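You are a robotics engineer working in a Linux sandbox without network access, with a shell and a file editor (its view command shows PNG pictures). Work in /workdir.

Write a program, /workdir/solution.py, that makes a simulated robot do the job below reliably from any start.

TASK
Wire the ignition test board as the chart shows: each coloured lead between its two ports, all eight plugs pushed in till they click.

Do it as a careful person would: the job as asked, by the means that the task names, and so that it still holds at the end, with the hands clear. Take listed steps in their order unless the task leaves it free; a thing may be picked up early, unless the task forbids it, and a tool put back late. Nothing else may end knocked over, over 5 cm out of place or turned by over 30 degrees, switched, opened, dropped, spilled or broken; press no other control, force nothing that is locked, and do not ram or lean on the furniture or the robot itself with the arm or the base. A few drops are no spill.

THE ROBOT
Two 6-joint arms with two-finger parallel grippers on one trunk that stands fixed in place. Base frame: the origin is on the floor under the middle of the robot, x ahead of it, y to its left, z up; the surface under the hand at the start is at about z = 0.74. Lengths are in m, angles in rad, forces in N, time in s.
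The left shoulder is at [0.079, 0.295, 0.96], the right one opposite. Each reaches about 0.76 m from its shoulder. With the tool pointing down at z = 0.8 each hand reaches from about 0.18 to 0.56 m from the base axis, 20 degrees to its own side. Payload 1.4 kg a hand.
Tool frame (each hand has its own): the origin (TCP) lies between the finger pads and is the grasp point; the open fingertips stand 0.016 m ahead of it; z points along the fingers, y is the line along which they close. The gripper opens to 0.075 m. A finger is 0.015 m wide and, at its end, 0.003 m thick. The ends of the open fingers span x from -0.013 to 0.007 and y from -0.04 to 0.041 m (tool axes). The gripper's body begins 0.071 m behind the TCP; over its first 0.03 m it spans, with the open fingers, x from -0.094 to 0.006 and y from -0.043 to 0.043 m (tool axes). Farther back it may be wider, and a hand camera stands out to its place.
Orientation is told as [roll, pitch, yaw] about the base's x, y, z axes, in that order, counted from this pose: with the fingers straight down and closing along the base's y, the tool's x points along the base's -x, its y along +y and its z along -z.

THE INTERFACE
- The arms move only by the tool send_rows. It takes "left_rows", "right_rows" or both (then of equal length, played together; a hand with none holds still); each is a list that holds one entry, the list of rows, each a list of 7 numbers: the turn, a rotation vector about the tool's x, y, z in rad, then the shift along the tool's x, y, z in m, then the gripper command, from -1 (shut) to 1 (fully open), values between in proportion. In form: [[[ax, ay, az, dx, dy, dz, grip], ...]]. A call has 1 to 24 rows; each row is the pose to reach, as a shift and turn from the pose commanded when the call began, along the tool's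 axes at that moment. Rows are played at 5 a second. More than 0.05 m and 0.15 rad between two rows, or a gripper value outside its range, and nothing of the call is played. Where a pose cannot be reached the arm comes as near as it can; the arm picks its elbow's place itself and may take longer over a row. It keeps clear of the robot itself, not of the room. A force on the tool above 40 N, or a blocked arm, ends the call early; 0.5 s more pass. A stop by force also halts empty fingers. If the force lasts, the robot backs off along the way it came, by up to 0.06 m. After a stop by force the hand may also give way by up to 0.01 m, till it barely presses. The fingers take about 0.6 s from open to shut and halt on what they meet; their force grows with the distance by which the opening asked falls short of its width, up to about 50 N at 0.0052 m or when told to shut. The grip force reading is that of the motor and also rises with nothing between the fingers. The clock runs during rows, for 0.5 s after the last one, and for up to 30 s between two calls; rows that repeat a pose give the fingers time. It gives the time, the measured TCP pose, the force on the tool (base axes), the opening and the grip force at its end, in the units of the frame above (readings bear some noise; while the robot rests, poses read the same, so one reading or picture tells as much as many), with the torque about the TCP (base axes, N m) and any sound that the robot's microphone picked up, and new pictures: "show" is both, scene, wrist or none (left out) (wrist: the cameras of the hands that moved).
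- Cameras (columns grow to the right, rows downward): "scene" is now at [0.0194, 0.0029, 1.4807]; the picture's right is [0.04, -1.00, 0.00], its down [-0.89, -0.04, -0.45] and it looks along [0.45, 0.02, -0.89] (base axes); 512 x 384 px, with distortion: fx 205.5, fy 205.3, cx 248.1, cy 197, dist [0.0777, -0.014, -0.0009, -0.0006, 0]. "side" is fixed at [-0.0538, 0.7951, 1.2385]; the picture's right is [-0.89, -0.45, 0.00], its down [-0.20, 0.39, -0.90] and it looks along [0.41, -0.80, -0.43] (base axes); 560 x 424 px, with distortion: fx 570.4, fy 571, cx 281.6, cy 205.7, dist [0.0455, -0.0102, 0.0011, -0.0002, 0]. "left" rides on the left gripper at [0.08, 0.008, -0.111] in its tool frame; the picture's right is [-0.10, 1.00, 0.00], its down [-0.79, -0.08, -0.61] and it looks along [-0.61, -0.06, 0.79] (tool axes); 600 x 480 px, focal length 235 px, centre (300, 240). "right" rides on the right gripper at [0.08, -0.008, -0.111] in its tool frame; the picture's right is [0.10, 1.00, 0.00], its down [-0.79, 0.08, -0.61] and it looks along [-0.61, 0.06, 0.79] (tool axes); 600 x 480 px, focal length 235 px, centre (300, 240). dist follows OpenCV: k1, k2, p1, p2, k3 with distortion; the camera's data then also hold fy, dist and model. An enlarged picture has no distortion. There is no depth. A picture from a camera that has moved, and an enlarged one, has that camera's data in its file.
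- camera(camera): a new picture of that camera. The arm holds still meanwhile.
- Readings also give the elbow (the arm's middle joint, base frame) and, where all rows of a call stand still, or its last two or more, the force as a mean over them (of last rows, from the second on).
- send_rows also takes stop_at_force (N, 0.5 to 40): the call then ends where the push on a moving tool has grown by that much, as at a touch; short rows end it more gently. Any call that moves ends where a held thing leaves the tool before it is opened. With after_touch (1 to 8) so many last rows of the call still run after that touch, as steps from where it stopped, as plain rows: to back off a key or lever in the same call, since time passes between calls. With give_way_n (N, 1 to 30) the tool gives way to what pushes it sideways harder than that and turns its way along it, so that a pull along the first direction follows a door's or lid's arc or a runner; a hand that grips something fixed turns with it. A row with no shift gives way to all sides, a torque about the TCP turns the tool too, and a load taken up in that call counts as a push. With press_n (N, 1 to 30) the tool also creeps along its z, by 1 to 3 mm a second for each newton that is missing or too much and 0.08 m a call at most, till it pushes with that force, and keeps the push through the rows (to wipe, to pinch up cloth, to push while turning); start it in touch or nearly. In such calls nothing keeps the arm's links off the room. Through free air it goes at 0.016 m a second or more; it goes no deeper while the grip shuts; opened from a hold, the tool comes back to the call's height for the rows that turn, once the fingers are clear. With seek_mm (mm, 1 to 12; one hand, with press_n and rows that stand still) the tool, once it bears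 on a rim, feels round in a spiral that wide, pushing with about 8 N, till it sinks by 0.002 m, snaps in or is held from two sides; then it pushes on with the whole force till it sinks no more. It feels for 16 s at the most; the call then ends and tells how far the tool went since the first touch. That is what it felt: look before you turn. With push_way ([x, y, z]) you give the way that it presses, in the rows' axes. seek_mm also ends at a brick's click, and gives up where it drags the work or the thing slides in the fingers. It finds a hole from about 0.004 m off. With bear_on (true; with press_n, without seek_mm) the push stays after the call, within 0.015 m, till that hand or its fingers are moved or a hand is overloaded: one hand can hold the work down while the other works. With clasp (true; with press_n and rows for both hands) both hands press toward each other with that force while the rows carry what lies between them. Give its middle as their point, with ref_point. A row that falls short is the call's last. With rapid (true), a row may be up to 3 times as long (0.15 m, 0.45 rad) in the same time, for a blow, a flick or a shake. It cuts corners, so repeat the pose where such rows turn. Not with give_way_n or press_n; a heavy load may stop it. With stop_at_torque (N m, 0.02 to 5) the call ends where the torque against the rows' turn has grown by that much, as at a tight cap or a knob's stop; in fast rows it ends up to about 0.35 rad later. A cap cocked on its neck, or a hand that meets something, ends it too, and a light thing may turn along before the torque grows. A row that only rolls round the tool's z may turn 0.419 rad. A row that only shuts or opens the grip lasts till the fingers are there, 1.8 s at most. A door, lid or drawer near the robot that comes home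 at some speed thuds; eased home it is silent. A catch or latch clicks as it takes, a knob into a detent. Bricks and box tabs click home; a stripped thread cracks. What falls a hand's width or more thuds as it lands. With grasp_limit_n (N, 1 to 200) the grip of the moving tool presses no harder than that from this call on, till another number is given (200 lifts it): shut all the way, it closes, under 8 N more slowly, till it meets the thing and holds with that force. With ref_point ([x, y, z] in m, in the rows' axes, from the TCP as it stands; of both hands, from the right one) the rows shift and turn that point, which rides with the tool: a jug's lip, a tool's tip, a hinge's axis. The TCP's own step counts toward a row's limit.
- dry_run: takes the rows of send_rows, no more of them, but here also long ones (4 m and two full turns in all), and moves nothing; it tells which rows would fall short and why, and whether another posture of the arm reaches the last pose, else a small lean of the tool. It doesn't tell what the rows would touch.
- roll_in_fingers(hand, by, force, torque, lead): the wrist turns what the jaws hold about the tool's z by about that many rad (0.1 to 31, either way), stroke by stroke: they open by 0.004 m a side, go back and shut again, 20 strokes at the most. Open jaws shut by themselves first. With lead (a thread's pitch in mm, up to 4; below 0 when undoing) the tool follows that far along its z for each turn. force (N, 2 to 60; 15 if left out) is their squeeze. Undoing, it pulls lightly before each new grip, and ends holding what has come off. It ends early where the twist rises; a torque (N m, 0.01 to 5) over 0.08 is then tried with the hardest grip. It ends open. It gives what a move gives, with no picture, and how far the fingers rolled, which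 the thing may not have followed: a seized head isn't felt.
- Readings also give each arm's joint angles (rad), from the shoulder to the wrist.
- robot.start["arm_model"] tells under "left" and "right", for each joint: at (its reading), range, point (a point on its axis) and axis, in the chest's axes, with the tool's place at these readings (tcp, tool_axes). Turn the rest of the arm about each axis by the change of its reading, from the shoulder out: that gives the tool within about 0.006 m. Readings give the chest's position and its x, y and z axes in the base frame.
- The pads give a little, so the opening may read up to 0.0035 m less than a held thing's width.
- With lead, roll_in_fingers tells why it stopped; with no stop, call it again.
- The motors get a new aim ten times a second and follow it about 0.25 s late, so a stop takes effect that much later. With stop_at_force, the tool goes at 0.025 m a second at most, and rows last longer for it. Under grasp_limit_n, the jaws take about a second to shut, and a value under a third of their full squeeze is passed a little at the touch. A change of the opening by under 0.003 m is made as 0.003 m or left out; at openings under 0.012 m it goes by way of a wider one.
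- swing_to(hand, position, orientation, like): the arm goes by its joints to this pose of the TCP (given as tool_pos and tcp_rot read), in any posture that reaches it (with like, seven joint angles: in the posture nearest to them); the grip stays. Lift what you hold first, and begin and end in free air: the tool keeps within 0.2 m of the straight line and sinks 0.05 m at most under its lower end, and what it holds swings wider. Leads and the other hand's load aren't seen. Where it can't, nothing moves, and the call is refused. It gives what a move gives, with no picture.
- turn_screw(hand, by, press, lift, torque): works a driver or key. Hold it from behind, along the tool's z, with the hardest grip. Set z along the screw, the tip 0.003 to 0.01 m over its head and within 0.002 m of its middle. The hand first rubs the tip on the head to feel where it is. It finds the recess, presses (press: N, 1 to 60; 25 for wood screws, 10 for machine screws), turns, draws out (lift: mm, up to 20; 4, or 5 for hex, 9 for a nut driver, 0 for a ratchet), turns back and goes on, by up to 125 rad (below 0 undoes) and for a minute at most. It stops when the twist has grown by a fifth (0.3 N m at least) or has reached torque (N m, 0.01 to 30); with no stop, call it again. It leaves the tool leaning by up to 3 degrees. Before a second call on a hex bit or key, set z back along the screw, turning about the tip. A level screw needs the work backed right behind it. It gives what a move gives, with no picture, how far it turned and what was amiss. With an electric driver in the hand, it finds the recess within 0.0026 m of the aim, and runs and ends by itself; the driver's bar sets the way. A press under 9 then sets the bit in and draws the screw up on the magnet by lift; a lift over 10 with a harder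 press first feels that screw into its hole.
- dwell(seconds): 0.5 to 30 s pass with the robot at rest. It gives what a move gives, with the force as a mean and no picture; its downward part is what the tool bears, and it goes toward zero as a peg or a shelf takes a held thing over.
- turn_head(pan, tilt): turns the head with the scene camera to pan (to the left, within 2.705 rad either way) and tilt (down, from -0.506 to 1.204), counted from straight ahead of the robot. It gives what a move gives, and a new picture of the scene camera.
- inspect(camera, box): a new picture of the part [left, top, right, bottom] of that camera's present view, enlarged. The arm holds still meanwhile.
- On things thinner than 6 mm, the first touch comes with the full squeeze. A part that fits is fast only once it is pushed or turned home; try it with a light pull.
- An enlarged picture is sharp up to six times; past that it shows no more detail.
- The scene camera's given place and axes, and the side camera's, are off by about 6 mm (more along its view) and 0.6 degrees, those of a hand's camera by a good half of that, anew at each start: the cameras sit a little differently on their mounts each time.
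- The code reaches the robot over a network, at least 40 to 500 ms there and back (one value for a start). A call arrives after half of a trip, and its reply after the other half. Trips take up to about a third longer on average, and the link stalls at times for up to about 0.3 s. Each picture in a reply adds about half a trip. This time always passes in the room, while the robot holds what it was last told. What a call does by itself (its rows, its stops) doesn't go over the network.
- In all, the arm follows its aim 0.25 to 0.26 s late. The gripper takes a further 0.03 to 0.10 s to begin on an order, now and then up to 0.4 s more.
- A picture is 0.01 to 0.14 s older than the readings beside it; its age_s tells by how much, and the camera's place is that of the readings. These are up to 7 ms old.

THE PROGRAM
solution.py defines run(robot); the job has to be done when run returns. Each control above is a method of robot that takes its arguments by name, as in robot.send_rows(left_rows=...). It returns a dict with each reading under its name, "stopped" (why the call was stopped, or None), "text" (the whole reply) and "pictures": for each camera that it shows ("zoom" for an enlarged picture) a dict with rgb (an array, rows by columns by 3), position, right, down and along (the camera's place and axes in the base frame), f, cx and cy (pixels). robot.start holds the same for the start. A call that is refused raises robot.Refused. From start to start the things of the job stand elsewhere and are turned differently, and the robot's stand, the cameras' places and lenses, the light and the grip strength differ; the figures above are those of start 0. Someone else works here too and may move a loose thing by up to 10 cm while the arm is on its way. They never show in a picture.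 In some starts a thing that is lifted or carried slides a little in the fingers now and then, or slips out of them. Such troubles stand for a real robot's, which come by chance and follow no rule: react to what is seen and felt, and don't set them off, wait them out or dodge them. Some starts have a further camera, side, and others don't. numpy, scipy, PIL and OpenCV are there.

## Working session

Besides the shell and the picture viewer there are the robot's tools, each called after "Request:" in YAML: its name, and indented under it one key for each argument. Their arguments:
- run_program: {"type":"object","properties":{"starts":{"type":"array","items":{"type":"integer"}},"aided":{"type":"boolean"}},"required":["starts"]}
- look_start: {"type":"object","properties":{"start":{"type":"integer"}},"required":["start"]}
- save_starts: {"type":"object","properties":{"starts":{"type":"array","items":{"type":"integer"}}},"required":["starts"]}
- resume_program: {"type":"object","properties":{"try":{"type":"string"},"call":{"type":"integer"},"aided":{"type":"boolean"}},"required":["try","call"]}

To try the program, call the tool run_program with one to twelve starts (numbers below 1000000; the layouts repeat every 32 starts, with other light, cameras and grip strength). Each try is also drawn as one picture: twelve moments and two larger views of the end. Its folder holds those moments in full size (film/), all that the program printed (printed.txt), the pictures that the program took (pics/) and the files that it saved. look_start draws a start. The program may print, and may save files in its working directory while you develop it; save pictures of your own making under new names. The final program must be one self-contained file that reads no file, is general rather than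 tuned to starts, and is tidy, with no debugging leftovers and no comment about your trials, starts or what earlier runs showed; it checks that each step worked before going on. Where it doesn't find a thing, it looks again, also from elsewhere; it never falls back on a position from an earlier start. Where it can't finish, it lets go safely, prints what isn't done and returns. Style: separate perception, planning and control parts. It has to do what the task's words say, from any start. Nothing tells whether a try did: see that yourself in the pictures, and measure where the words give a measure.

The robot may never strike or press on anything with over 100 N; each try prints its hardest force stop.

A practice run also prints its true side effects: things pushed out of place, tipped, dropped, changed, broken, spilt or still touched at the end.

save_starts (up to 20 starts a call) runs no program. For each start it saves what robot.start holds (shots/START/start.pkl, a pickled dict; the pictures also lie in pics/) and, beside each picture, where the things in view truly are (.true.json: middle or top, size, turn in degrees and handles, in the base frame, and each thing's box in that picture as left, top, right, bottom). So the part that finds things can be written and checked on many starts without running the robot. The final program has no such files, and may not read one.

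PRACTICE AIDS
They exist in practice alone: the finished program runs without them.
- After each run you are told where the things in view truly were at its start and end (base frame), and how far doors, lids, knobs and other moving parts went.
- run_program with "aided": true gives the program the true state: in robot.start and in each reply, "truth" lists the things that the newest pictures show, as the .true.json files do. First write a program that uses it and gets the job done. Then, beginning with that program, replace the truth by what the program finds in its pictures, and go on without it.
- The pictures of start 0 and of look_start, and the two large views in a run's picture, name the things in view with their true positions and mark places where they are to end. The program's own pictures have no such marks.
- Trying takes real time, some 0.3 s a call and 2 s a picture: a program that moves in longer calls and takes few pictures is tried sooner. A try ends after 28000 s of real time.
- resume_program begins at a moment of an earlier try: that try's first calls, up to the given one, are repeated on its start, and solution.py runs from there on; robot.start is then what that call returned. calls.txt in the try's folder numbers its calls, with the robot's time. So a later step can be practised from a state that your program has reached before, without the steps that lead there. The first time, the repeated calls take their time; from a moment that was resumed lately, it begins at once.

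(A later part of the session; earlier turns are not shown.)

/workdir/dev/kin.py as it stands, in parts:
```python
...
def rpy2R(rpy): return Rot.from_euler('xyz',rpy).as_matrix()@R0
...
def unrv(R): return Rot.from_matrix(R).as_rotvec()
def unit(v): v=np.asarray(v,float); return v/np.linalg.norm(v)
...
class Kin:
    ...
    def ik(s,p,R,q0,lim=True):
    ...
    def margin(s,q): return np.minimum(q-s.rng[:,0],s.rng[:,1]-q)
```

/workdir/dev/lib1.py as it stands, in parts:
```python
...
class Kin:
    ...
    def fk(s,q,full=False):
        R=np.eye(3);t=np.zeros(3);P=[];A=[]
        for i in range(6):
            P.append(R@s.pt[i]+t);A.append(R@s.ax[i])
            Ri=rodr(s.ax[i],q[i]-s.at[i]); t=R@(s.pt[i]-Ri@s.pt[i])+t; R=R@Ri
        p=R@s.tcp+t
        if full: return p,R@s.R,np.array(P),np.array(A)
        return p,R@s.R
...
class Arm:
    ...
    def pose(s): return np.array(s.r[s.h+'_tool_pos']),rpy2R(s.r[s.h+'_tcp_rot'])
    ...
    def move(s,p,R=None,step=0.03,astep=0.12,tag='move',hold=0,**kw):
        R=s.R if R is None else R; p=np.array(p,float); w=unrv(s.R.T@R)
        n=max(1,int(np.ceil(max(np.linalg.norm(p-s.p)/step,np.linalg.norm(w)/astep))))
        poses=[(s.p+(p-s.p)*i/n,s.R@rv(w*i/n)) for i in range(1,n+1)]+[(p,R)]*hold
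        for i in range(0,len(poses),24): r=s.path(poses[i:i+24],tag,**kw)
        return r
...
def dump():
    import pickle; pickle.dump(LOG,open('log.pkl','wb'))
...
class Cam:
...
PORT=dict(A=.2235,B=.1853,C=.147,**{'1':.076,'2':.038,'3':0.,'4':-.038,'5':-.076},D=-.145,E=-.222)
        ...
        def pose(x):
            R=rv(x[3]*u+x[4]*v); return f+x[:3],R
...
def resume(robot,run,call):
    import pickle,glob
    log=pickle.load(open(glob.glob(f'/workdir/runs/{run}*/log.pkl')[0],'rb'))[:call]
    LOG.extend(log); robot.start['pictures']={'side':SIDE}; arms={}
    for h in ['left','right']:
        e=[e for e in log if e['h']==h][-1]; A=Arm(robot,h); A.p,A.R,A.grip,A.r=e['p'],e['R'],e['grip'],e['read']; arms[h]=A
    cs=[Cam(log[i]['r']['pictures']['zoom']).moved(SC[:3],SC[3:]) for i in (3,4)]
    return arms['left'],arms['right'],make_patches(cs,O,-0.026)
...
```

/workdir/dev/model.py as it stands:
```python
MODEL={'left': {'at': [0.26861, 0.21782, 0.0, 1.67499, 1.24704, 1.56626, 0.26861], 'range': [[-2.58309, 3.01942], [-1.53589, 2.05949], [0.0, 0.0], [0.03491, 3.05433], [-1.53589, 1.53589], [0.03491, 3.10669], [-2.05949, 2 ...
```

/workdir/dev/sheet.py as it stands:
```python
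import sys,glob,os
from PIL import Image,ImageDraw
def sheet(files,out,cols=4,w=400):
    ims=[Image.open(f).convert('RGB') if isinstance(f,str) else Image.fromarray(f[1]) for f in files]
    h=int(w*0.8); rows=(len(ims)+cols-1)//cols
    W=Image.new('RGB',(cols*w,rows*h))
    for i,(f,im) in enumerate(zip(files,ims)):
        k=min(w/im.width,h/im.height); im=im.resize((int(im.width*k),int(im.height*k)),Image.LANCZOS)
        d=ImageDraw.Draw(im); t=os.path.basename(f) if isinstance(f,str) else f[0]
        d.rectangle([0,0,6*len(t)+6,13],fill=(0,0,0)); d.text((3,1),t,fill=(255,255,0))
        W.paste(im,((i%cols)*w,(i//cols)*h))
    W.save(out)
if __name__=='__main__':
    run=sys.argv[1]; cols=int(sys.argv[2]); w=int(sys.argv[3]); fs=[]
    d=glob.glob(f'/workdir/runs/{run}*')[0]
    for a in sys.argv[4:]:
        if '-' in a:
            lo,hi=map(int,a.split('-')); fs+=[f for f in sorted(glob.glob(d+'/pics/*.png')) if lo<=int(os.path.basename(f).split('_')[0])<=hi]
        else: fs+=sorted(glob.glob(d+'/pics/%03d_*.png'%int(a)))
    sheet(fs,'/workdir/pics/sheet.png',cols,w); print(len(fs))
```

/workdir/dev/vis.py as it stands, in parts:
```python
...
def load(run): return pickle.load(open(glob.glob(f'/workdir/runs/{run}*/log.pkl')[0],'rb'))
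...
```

View /workdir/runs/012_start0/film.png

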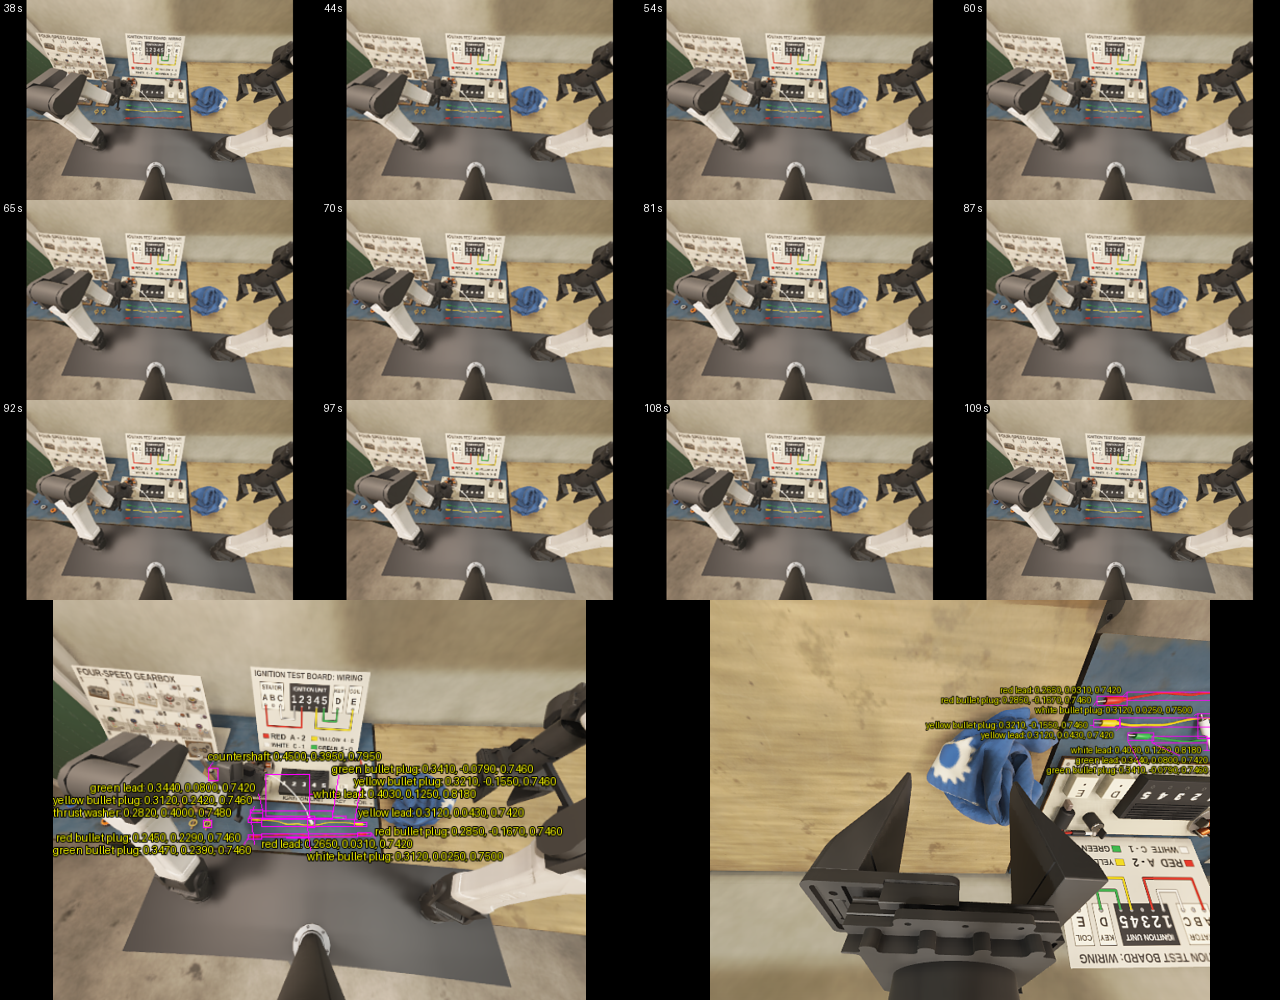

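```bash
cd /workdir/dev; cat > t10.py <<'E'
import pickle,numpy as np,cv2
from sheet import sheet
from kin import *
out=[]
for n in range(12):
    st=pickle.load(open(f'/workdir/shots/{n}/start.pkl','rb'))
    for h in ['left']:
        p=st['pictures'][h]; im=p['rgb'][150:260,200:400]
        out.append((f'{n}{h}',im))
    for h in ['left','right']:
        p=st['pictures'][h]; R=rpy2R(st[h+'_tcp_rot']); Rc=np.c_[p['right'],p['down'],p['along']]
        print(n,h,np.round(R.T@(np.array(p['position'])-st[h+'_tool_pos'])*1e3,1),np.round(unrv(R.T@Rc),3),p['f'],p['cx'],p['cy'],p.get('dist'),st[h+'_grip_width'],end=' | ')
    print()
sheet(out,'../pics/sheet.png',4,400)
E
python3 t10.py
```

```text
0 left [  79.8    7.3 -111.2] [-0.496 -0.549  1.602] 234.9 300.0 240.0 None 0.075 | 0 right [  79.9   -7.3 -111.2] [-0.533 -0.485  1.416] 234.9 300.0 240.0 None 0.075 | 
1 left [  80.2    7.3 -111.3] [-0.493 -0.549  1.602] 234.9 300.0 240.0 None 0.0749 | 1 right [  80.1   -8.2 -111.3] [-0.532 -0.485  1.416] 234.9 300.0 240.0 None 0.0749 | 
2 left [  80.     7.9 -111.3] [-0.498 -0.548  1.601] 234.9 300.0 240.0 None 0.075 | 2 right [  80.2   -7.5 -111.1] [-0.535 -0.485  1.416] 234.9 300.0 240.0 None 0.075 | 
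3 left [  80.5    8.6 -111.3] [-0.496 -0.547  1.602] 234.9 300.0 240.0 None 0.0751 | 3 right [  80.8   -7.4 -111.3] [-0.533 -0.485  1.415] 234.9 300.0 240.0 None 0.0751 | 
4 left [  81.     8.4 -111. ] [-0.497 -0.549  1.601] 234.9 300.0 240.0 None 0.075 | 4 right [  80.8   -8.4 -111.2] [-0.534 -0.485  1.414] 234.9 300.0 240.0 None 0.075 | 
5 left [  79.8    7.7 -111.2] [-0.497 -0.546  1.602] 234.9 300.0 240.0 None 0.075 | 5 right [  80.3   -7.  -111.1] [-0.534 -0.481  1.416] 234.9 300.0 240.0 None 0.075 | 
6 left [  81.1    7.9 -111.5] [-0.497 -0.547  1.602] 234.9 300.0 240.0 None 0.0751 | 6 right [  80.4   -8.3 -111.3] [-0.533 -0.483  1.416] 234.9 300.0 240.0 None 0.0751 | 
7 left [  80.3    8.1 -111.1] [-0.497 -0.546  1.6  ] 234.9 300.0 240.0 None 0.075 | 7 right [  81.    -7.4 -111.2] [-0.535 -0.484  1.415] 234.9 300.0 240.0 None 0.075 | 
8 left [  80.     8.3 -111. ] [-0.496 -0.547  1.601] 234.9 300.0 240.0 None 0.075 | 8 right [  80.5   -7.3 -111.2] [-0.532 -0.482  1.415] 234.9 300.0 240.0 None 0.075 | 
9 left [  79.9    7.7 -111.2] [-0.498 -0.546  1.601] 234.9 300.0 240.0 None 0.075 | 9 right [  80.4   -7.3 -110.9] [-0.534 -0.482  1.415] 234.9 300.0 240.0 None 0.075 | 
10 left [  80.2    7.1 -111. ] [-0.497 -0.548  1.602] 234.9 300.0 240.0 None 0.075 | 10 right [  79.7   -7.9 -111.3] [-0.534 -0.483  1.415] 234.9 300.0 240.0 None 0.075 | 
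11 left [  80.9    7.1 -111.2] [-0.494 -0.546  1.6  ] 234.9 300.0 240.0 None 0.0749 | 11 right [  80.1   -8.2 -111.1] [-0.533 -0.483  1.414] 234.9 300.0 240.0 None 0.0749 | 
```

View /workdir/pics/sheet.png

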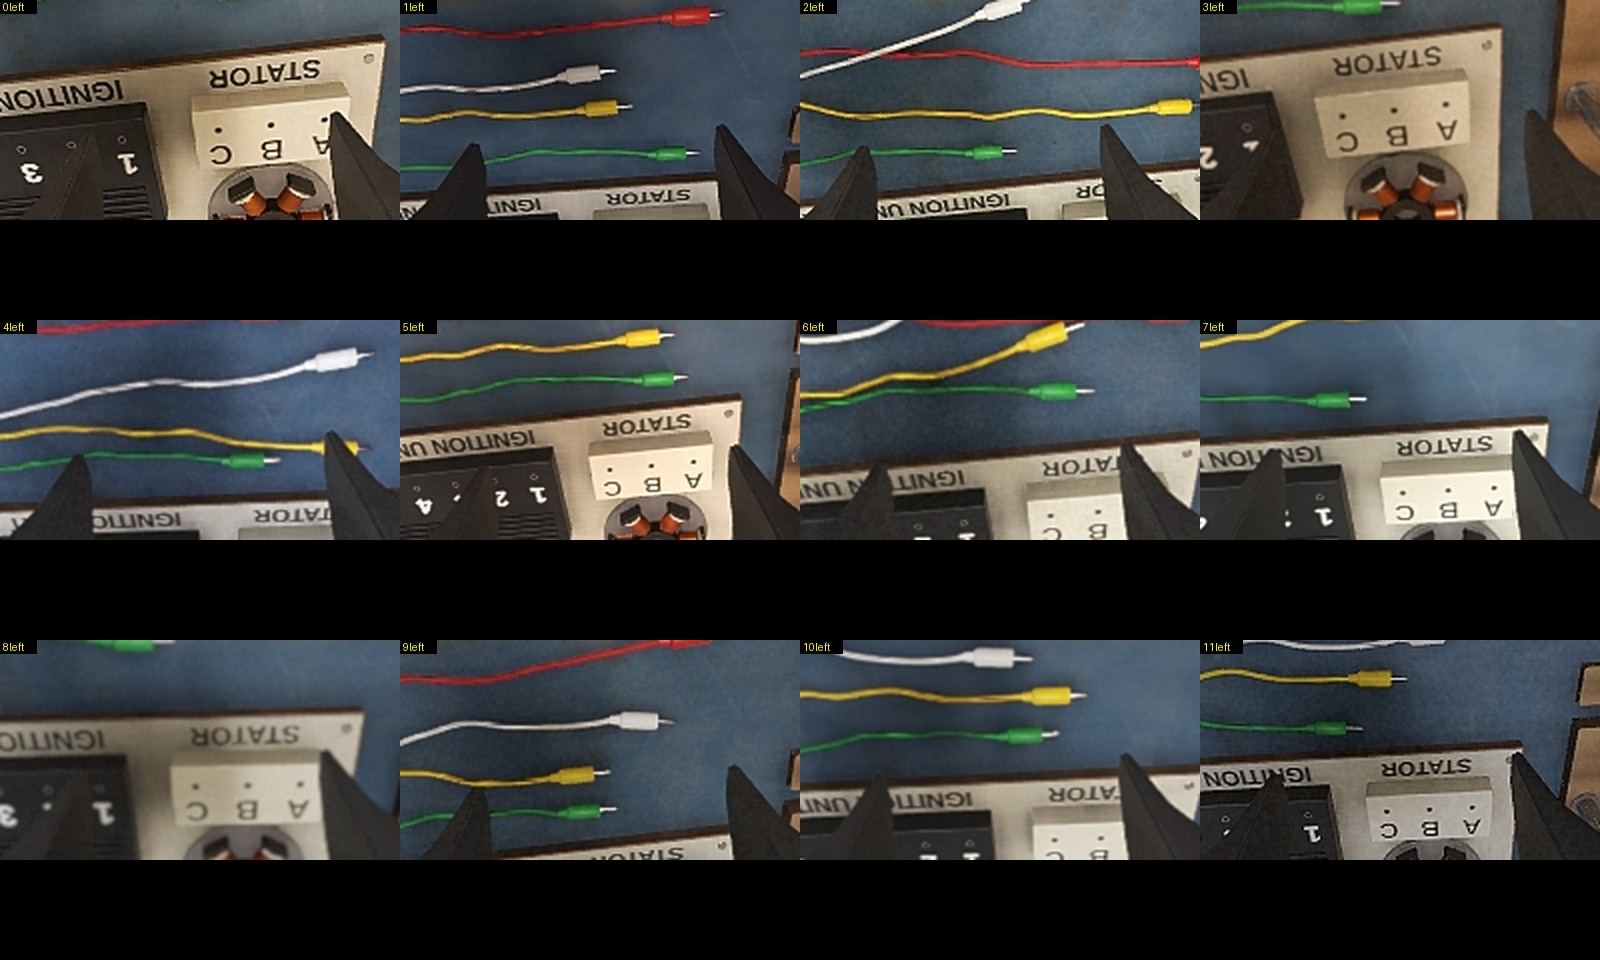

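```bash
cd /workdir/dev; cat > t11.py <<'E'
import pickle,json,glob,numpy as np
from kin import *
from model import MODEL
def frame(pin,up,a):
    e1=unit(pin); e2=np.asarray(up,float); e2=unit(e2-e1*(e1@e2)); y=np.cross(e1,e2)
    T=np.array([[np.cos(a),0,np.sin(a)],[np.sin(a),0,-np.cos(a)]]); ty=np.cross(T[0],T[1])
    return np.c_[e1,e2,y]@np.vstack([T,ty])
K={h:Kin(MODEL[h],np.array([0,0,.96])) for h in MODEL}
def marg(h,g,d,a,roll):
    up=np.array([-np.sin(roll),0,np.cos(roll)]); R=frame(d,up,a); m=9
    for dz in (0,0.05):
        p=g-R@[0.001,0,0.013]+[0,0,dz]
        q,e=K[h].ik(p,R,K[h].at)
        if e>1e-3: return -e
        m=min(m,K[h].margin(q).min(),(q[2]-0.0) and 9, )
    return m
rows=[]
for n in range(32):
    P={}
    for f in glob.glob(f'/workdir/shots/{n}/pics/*.true.json'):
        T=json.load(open(f)); T=T if isinstance(T,list) else T['things']
        for t in T:
            if 'plug' in t['name']: P.setdefault(t['name'].split()[0],set()).add(tuple(t['centre']))
    s=f'{n:2d} '
    for col in ['red','white','yellow','green']:
        ps=sorted(P.get(col,[]),key=lambda c:-c[1])
        if len(ps)<2: s+=col+' ?  '; continue
        l,r=np.array(ps[0]),np.array(ps[-1]); d=unit(l-r)
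        a=np.radians(35)
        ml=marg('left',l-0.009*d,d,a,0); mr=marg('right',r+0.009*d,-d,a,0)
        pref=('left',l-0.009*d,d) if col in('red','white') else ('right',r+0.009*d,-d)
        s+=f"{col[0]} L{ml:5.2f} R{mr:5.2f} alt{marg(*pref,np.radians(31),np.radians(10)):5.2f} | "
    print(s)
E
python3 t11.py; python3 -c "
from model import MODEL;print(MODEL['left']['range'])"
```

```text
 0 r L 0.57 R 0.47 alt 0.72 | w L 0.51 R 0.23 alt 0.68 | y L 0.58 R 0.36 alt 0.56 | g L 0.57 R 0.02 alt 0.26 | 
 1 r L 0.58 R 0.33 alt 0.79 | w L 0.22 R 0.29 alt 0.45 | y L 0.22 R 0.43 alt 0.69 | g L 0.33 R-0.04 alt-0.03 | 
 2 r L 0.77 R-0.01 alt 0.74 | w L 0.26 R 0.37 alt 0.44 | y L 0.73 R-0.01 alt 0.11 | g L-0.01 R 0.14 alt 0.43 | 
 3 r L 0.74 R 0.33 alt 0.60 | w L 0.28 R 0.51 alt 0.45 | y L 0.48 R 0.45 alt 0.66 | g L 0.43 R 0.16 alt 0.39 | 
 4 r L 0.23 R 0.67 alt 0.44 | w L 0.25 R 0.24 alt 0.47 | y L 0.30 R 0.30 alt 0.54 | g L-0.05 R 0.24 alt 0.53 | 
 5 r L 0.80 R 0.18 alt 0.66 | w L 0.39 R 0.28 alt 0.60 | y L 0.57 R 0.20 alt 0.44 | g L 0.57 R-0.05 alt-0.03 | 
 6 r L 0.53 R 0.42 alt 0.75 | w L-0.01 R 0.65 alt 0.20 | y L 0.18 R 0.65 alt 0.88 | g L 0.24 R 0.30 alt 0.51 | 
 7 r L 0.76 R 0.20 alt 0.60 | w L 0.48 R 0.22 alt 0.65 | y L 0.62 R 0.20 alt 0.44 | g L 0.24 R 0.15 alt 0.42 | 
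 8 r L 0.73 R 0.26 alt 0.57 | w L 0.59 R 0.26 alt 0.72 | y L 0.64 R 0.38 alt 0.55 | g L 0.41 R 0.26 alt 0.47 | 
 9 r L 0.45 R 0.46 alt 0.65 | w L 0.18 R 0.23 alt 0.41 | y L 0.06 R 0.53 alt 0.77 | g L-0.05 R 0.22 alt 0.51 | 
10 r L 0.46 R 0.56 alt 0.64 | w L 0.29 R 0.40 alt 0.51 | y L 0.33 R 0.49 alt 0.71 | g L 0.16 R 0.25 alt 0.51 | 
11 r L 0.65 R 0.38 alt 0.84 | w L 0.62 R-0.03 alt 0.84 | y L 0.35 R 0.33 alt 0.61 | g L 0.44 R 0.09 alt 0.30 | 
12 r L 0.82 R-0.01 alt 0.84 | w L 0.44 R-0.01 alt 0.60 | y L 0.40 R 0.18 alt 0.46 | g L 0.18 R-0.06 alt 0.19 | 
13 r L 0.41 R 0.49 alt 0.62 | w L 0.50 R-0.02 alt 0.74 | y L 0.46 R 0.26 alt 0.48 | g L 0.13 R-0.04 alt 0.25 | 
14 r L 0.67 R 0.13 alt 0.91 | w L 0.01 R 0.35 alt 0.33 | y L 0.31 R 0.41 alt 0.68 | g L 0.04 R-0.01 alt 0.34 | 
15 r L 0.62 R 0.33 alt 0.84 | w L 0.20 R 0.51 alt 0.40 | y L 0.38 R 0.56 alt 0.79 | g L 0.20 R 0.26 alt 0.52 | 
16 r L 0.57 R 0.40 alt 0.76 | w L 0.60 R-0.01 alt 0.82 | y L 0.66 R 0.07 alt 0.33 | g L 0.30 R 0.08 alt 0.36 | 
17 r L 0.49 R 0.49 alt 0.70 | w L 0.25 R 0.45 alt 0.46 | y L 0.39 R 0.46 alt 0.69 | g L-0.02 R 0.41 alt 0.66 | 
18 r L 0.56 R 0.42 alt 0.75 | w L 0.36 R 0.30 alt 0.57 | y L 0.56 R 0.23 alt 0.46 | g L 0.01 R 0.32 alt 0.58 | 
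19 r L 0.46 R 0.44 alt 0.67 | w L 0.59 R-0.04 alt 0.81 | y L 0.34 R 0.31 alt 0.57 | g L 0.02 R 0.10 alt 0.42 | 
20 r L 0.72 R 0.07 alt 0.90 | w L 0.46 R-0.01 alt 0.71 | y L 0.63 R-0.02 alt 0.10 | g L-0.02 R 0.18 alt 0.50 | 
21 r L 0.62 R 0.44 alt 0.78 | w L 0.73 R-0.01 alt 0.72 | y L 0.60 R 0.34 alt 0.53 | g L 0.51 R 0.02 alt 0.28 | 
22 r L 0.74 R 0.23 alt 0.72 | w L 0.47 R 0.18 alt 0.68 | y L 0.44 R 0.34 alt 0.58 | g L 0.27 R 0.11 alt 0.39 | 
23 r L 0.72 R 0.13 alt 0.83 | w L 0.61 R-0.05 alt 0.84 | y L 0.50 R-0.07 alt-0.04 | g L 0.35 R-0.04 alt-0.03 | 
24 r L 0.73 R 0.09 alt 0.92 | w L 0.65 R-0.06 alt 0.89 | y L 0.55 R 0.21 alt 0.38 | g L-0.03 R 0.26 alt 0.52 | 
25 r L 0.42 R 0.39 alt 0.67 | w L 0.08 R 0.60 alt 0.24 | y L-0.03 R 0.59 alt 0.84 | g L-0.06 R 0.35 alt 0.64 | 
26 r L 0.59 R 0.27 alt 0.82 | w L 0.40 R 0.09 alt 0.64 | y L 0.55 R 0.06 alt 0.36 | g L 0.17 R-0.05 alt 0.22 | 
27 r L 0.46 R 0.44 alt 0.66 | w L 0.26 R 0.25 alt 0.50 | y L 0.49 R-0.02 alt 0.25 | g L-0.07 R 0.21 alt 0.50 | 
28 r L 0.55 R 0.43 alt 0.74 | w L 0.60 R-0.01 alt 0.82 | y L 0.64 R 0.13 alt 0.37 | g L 0.36 R 0.01 alt 0.28 | 
29 r L 0.64 R 0.21 alt 0.86 | w L 0.43 R 0.02 alt 0.67 | y L 0.43 R 0.13 alt 0.42 | g L 0.08 R-0.04 alt 0.26 | 
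30 r L 0.81 R-0.00 alt 0.82 | w L 0.66 R-0.08 alt 0.82 | y L 0.51 R 0.08 alt 0.37 | g L 0.25 R-0.02 alt 0.04 | 
31 r L 0.61 R 0.42 alt 0.79 | w L 0.34 R 0.38 alt 0.54 | y L 0.73 R 0.03 alt 0.26 | g L 0.32 R 0.06 alt 0.34 | 
[[-2.58309, 3.01942], [-1.53589, 2.05949], [0.0, 0.0], [0.03491, 3.05433], [-1.53589, 1.53589], [0.03491, 3.10669], [-2.05949, 2.05949]]
```

```bash
cd /workdir; cat > dev/e10.py <<'E'
KP=np.array([80,80,80,10,10,10.])
def loaded(A,p,R,F,at):
    q,_=A.K.ik(p,R,A.q()); pp,RR,P,Ax=A.K.fk(q,True)
    tau=np.cross(Ax,pp+at-P)@np.array(F,float)
    return A.K.fk(q+tau/KP)
def run(robot):
  try:
    np.set_printoptions(precision=2,suppress=True,linewidth=200)
    L,Rr,pat=resume(robot,'011',60); X=O+[0,PORT['C'],0]
    def go(p,R,F,th,at,tag):
        h=unit([*R[:2,2],0])
        pc,Rc=loaded(L,p,R,F*(np.array([0,0,-1.])+np.tan(np.radians(th))*h),at)
        r=L.move(pc,Rc,step=0.012,astep=0.04); q=L.q(); qc,_=L.K.ik(L.p,L.R,q); pm,Rm=L.pose()
        txt=[l for l in r['text'].split('\n') if l.startswith(('heard','stopped'))]
        print(tag,F,th,'z',(pm-p)*1e3,'F',r['left_ft_force'],'e',np.round((q-qc)*1e3),'d',round(np.linalg.norm(pm-pc),3),round(np.linalg.norm(unrv(Rm.T@Rc)),3),txt)
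        if r['stopped']: L.p,L.R=L.pose()
        return r
    p,R=L.K.fk(L.q()); at=R@np.array([0.001,0,0.015])+[0,0,-0.02]
    go(p-[0,0,.003],R,4,0,at,'in'); go(p-[0,0,.005],R,7,5,at,'in')
    for F in [10,12,13,14,15,16,17,18,20,22,24,26,28]:
        r=go(p-[0,0,.007],R,F,12,at,'lean')
        if r['stopped']: break
    go(p-[0,0,.010],R,0,0,at,'rest')
    for F in [10,13,15,16,17,18,19,20,22]:
        r=go(p-[0,0,.010],R,F,0,at,'vert')
        if r['stopped']: break
    go(p-[0,0,.010],R,0,0,at,'rest')
    for F in [-2,-4,-6,-8,-10,-12]:
        r=go(p-[0,0,.010],R,F,0,at,'pull')
        if 'pop' in r['text']: break
  finally: dump()
E
cat dev/lib1.py dev/e10.py > solution.py
```

```text
(no output)
```

Request:
resume_program:
  try: "011_start0"
  call: 60
  aided: true

```text
start 0: the program ran to its end; ended at 91 s after 20 calls; force stops 0; side effects: ig white lead a is still touched; ig white lead is still touched; picture: runs/015_start0/film.png
truly, at the start (base frame, m): red lead middle [0.265, 0.031, 0.742]; red bullet plug middle [0.245, 0.229, 0.746], turned 7.0 degrees; red bullet plug middle [0.285, -0.167, 0.746], turned -174.0 degrees; white lead middle [0.289, 0.057, 0.743]; white bullet plug middle [0.285, 0.215, 0.746], turned 178.0 degrees; white bullet plug middle [0.311, -0.1, 0.746], turned 13.0 degrees; yellow lead middle [0.316, 0.042, 0.742]; yellow bullet plug middle [0.312, 0.241, 0.746], turned 155.0 degrees; yellow bullet plug middle [0.321, -0.156, 0.746], turned 179.0 degrees; green lead middle [0.344, 0.08, 0.742]; green bullet plug middle [0.347, 0.239, 0.746], turned 0.0 degrees; green bullet plug middle [0.341, -0.079, 0.746], turned 13.0 degrees; countershaft middle [0.45, 0.395, 0.795], turned 90.0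 degrees; case dowel middle [0.34, 0.4, 0.754], turned 90.0 degrees; thrust washer middle [0.282, 0.4, 0.748], turned 90.0 degrees; shift drum middle [0.4, 0.445, 0.791], turned 90.0 degrees
truly, at the end (base frame, m): red lead middle [0.265, 0.031, 0.742]; red bullet plug middle [0.245, 0.229, 0.746], turned 7.0 degrees; red bullet plug middle [0.285, -0.167, 0.746], turned -174.0 degrees; white lead middle [0.397, 0.128, 0.824]; white bullet plug middle [0.433, 0.212, 0.786], turned -177.0 degrees; white bullet plug middle [0.317, 0.021, 0.752], turned -41.0 degrees; yellow lead middle [0.315, 0.043, 0.742]; yellow bullet plug middle [0.312, 0.242, 0.746], turned 177.0 degrees; yellow bullet plug middle [0.321, -0.156, 0.746], turned 164.0 degrees; green lead middle [0.344, 0.08, 0.742]; green bullet plug middle [0.347, 0.239, 0.746], turned 0.0 degrees; green bullet plug middle [0.341, -0.079, 0.746], turned 135.0 degrees; countershaft middle [0.45, 0.395, 0.795], turned 90.0 degrees; case dowel middle [0.34, 0.4, 0.754], turned 90.0 degrees; shift drum middle [0.4, 0.445, 0.791], turned 90.0 degrees; thrust washer middle [0.282, 0.4, 0.748], turned 90.0 degrees
in 4 0 z [-1.07  0.3   0.72] F [0.2, 0.2, 5.5] e [  2. -29. -14. -55.  -1.   2.] d 0.031 0.099 []
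in 7 5 z [-1.77  0.5  -0.58] F [2.7, -0.8, 5.1] e [   3.  -36.  -20. -104.    1.    2.] d 0.048 0.16 []
lean 10 12 z [-1.67  0.9  -0.58] F [-2.7, -0.1, 12.0] e [  -1.  -47.  -22. -129.   -5.    1.] d 0.059 0.199 []
lean 12 12 z [-2.37  1.4  -1.58] F [-3.2, 1.9, 12.4] e [  -3.  -51.  -25. -164.  -12.   -1.] d 0.069 0.24 []
lean 13 12 z [-2.67  2.7  -2.48] F [-5.1, 0.0, 12.6] e [  -9.  -53.  -27. -175.  -16.   -1.] d 0.074 0.257 []
lean 14 12 z [-2.87  1.5  -2.58] F [-2.2, 0.7, 14.4] e [  -4.  -57.  -30. -188.  -16.   -1.] d 0.08 0.275 []
lean 15 12 z [-3.37  1.3  -3.08] F [-3.3, 1.2, 14.7] e [  -2.  -61.  -32. -200.  -11.   -1.] d 0.085 0.296 []
lean 16 12 z [ 0.13  0.4  -1.88] F [1.2, -0.2, -1.2] e [  -2.  -60.  -46. -214.  -14.    1.] d 0.095 0.321 ['heard: snap', 'stopped in row 1 (left hand): the arm was blocked; the commanded pose is now the measured one']
rest 0 0 z [0.03 1.1  0.52] F [-2.0, 0.7, 4.5] e [-2. -9. -2. 16.  2.  0.] d 0.001 0.007 []
vert 10 0 z [-2.27  2.4  -2.98] F [1.6, -1.6, 8.5] e [  -4.  -43.  -32. -176.  -11.   -2.] d 0.073 0.253 []
vert 13 0 z [-3.67  1.8  -4.28] F [0.1, -0.5, 11.6] e [  -0.  -57.  -44. -222.  -13.   -1.] d 0.094 0.323 []
vert 15 0 z [-5.07  3.2  -5.68] F [-0.7, 0.2, 15.8] e [  -4.  -64.  -47. -258.  -15.   -1.] d 0.107 0.37 []
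vert 16 0 z [-0.47  1.1  -0.08] F [2.2, 0.4, -2.6] e [  -4.  -72.  -53. -299.  -24.    1.] d 0.122 0.425 ['stopped in row 1 (left hand): the arm was blocked; the commanded pose is now the measured one']
rest 0 0 z [-0.27  0.4  -0.48] F [-1.6, 1.3, 1.9] e [ 0.  0.  1.  0.  0. -0.] d 0.001 0.002 []
pull -2 0 z [-0.07  0.5   0.22] F [-0.5, -1.3, -2.1] e [ 2.  7.  7. 37.  7. -0.] d 0.015 0.053 []
pull -4 0 z [0.43 0.8  0.52] F [1.0, -0.9, -2.6] e [-2. 16. 16. 69.  7. -2.] d 0.031 0.103 []
pull -6 0 z [0.73 1.   1.02] F [0.7, -0.4, -8.1] e [ -4.  25.  21. 108.   8.  -2.] d 0.046 0.154 []
pull -8 0 z [1.33 0.5  1.82] F [0.6, -0.4, -8.4] e [ -2.  34.  28. 145.  11.  -3.] d 0.06 0.205 []
pull -10 0 z [1.63 0.   2.12] F [-1.3, 0.3, -8.1] e [  0.  43.  35. 178.  13.  -3.] d 0.075 0.257 []
pull -12 0 z [ 1.83 -0.4   2.62] F [-2.5, 0.5, -8.9] e [ -0.  50.  41. 215.  14.  -4.] d 0.09 0.306 []
```

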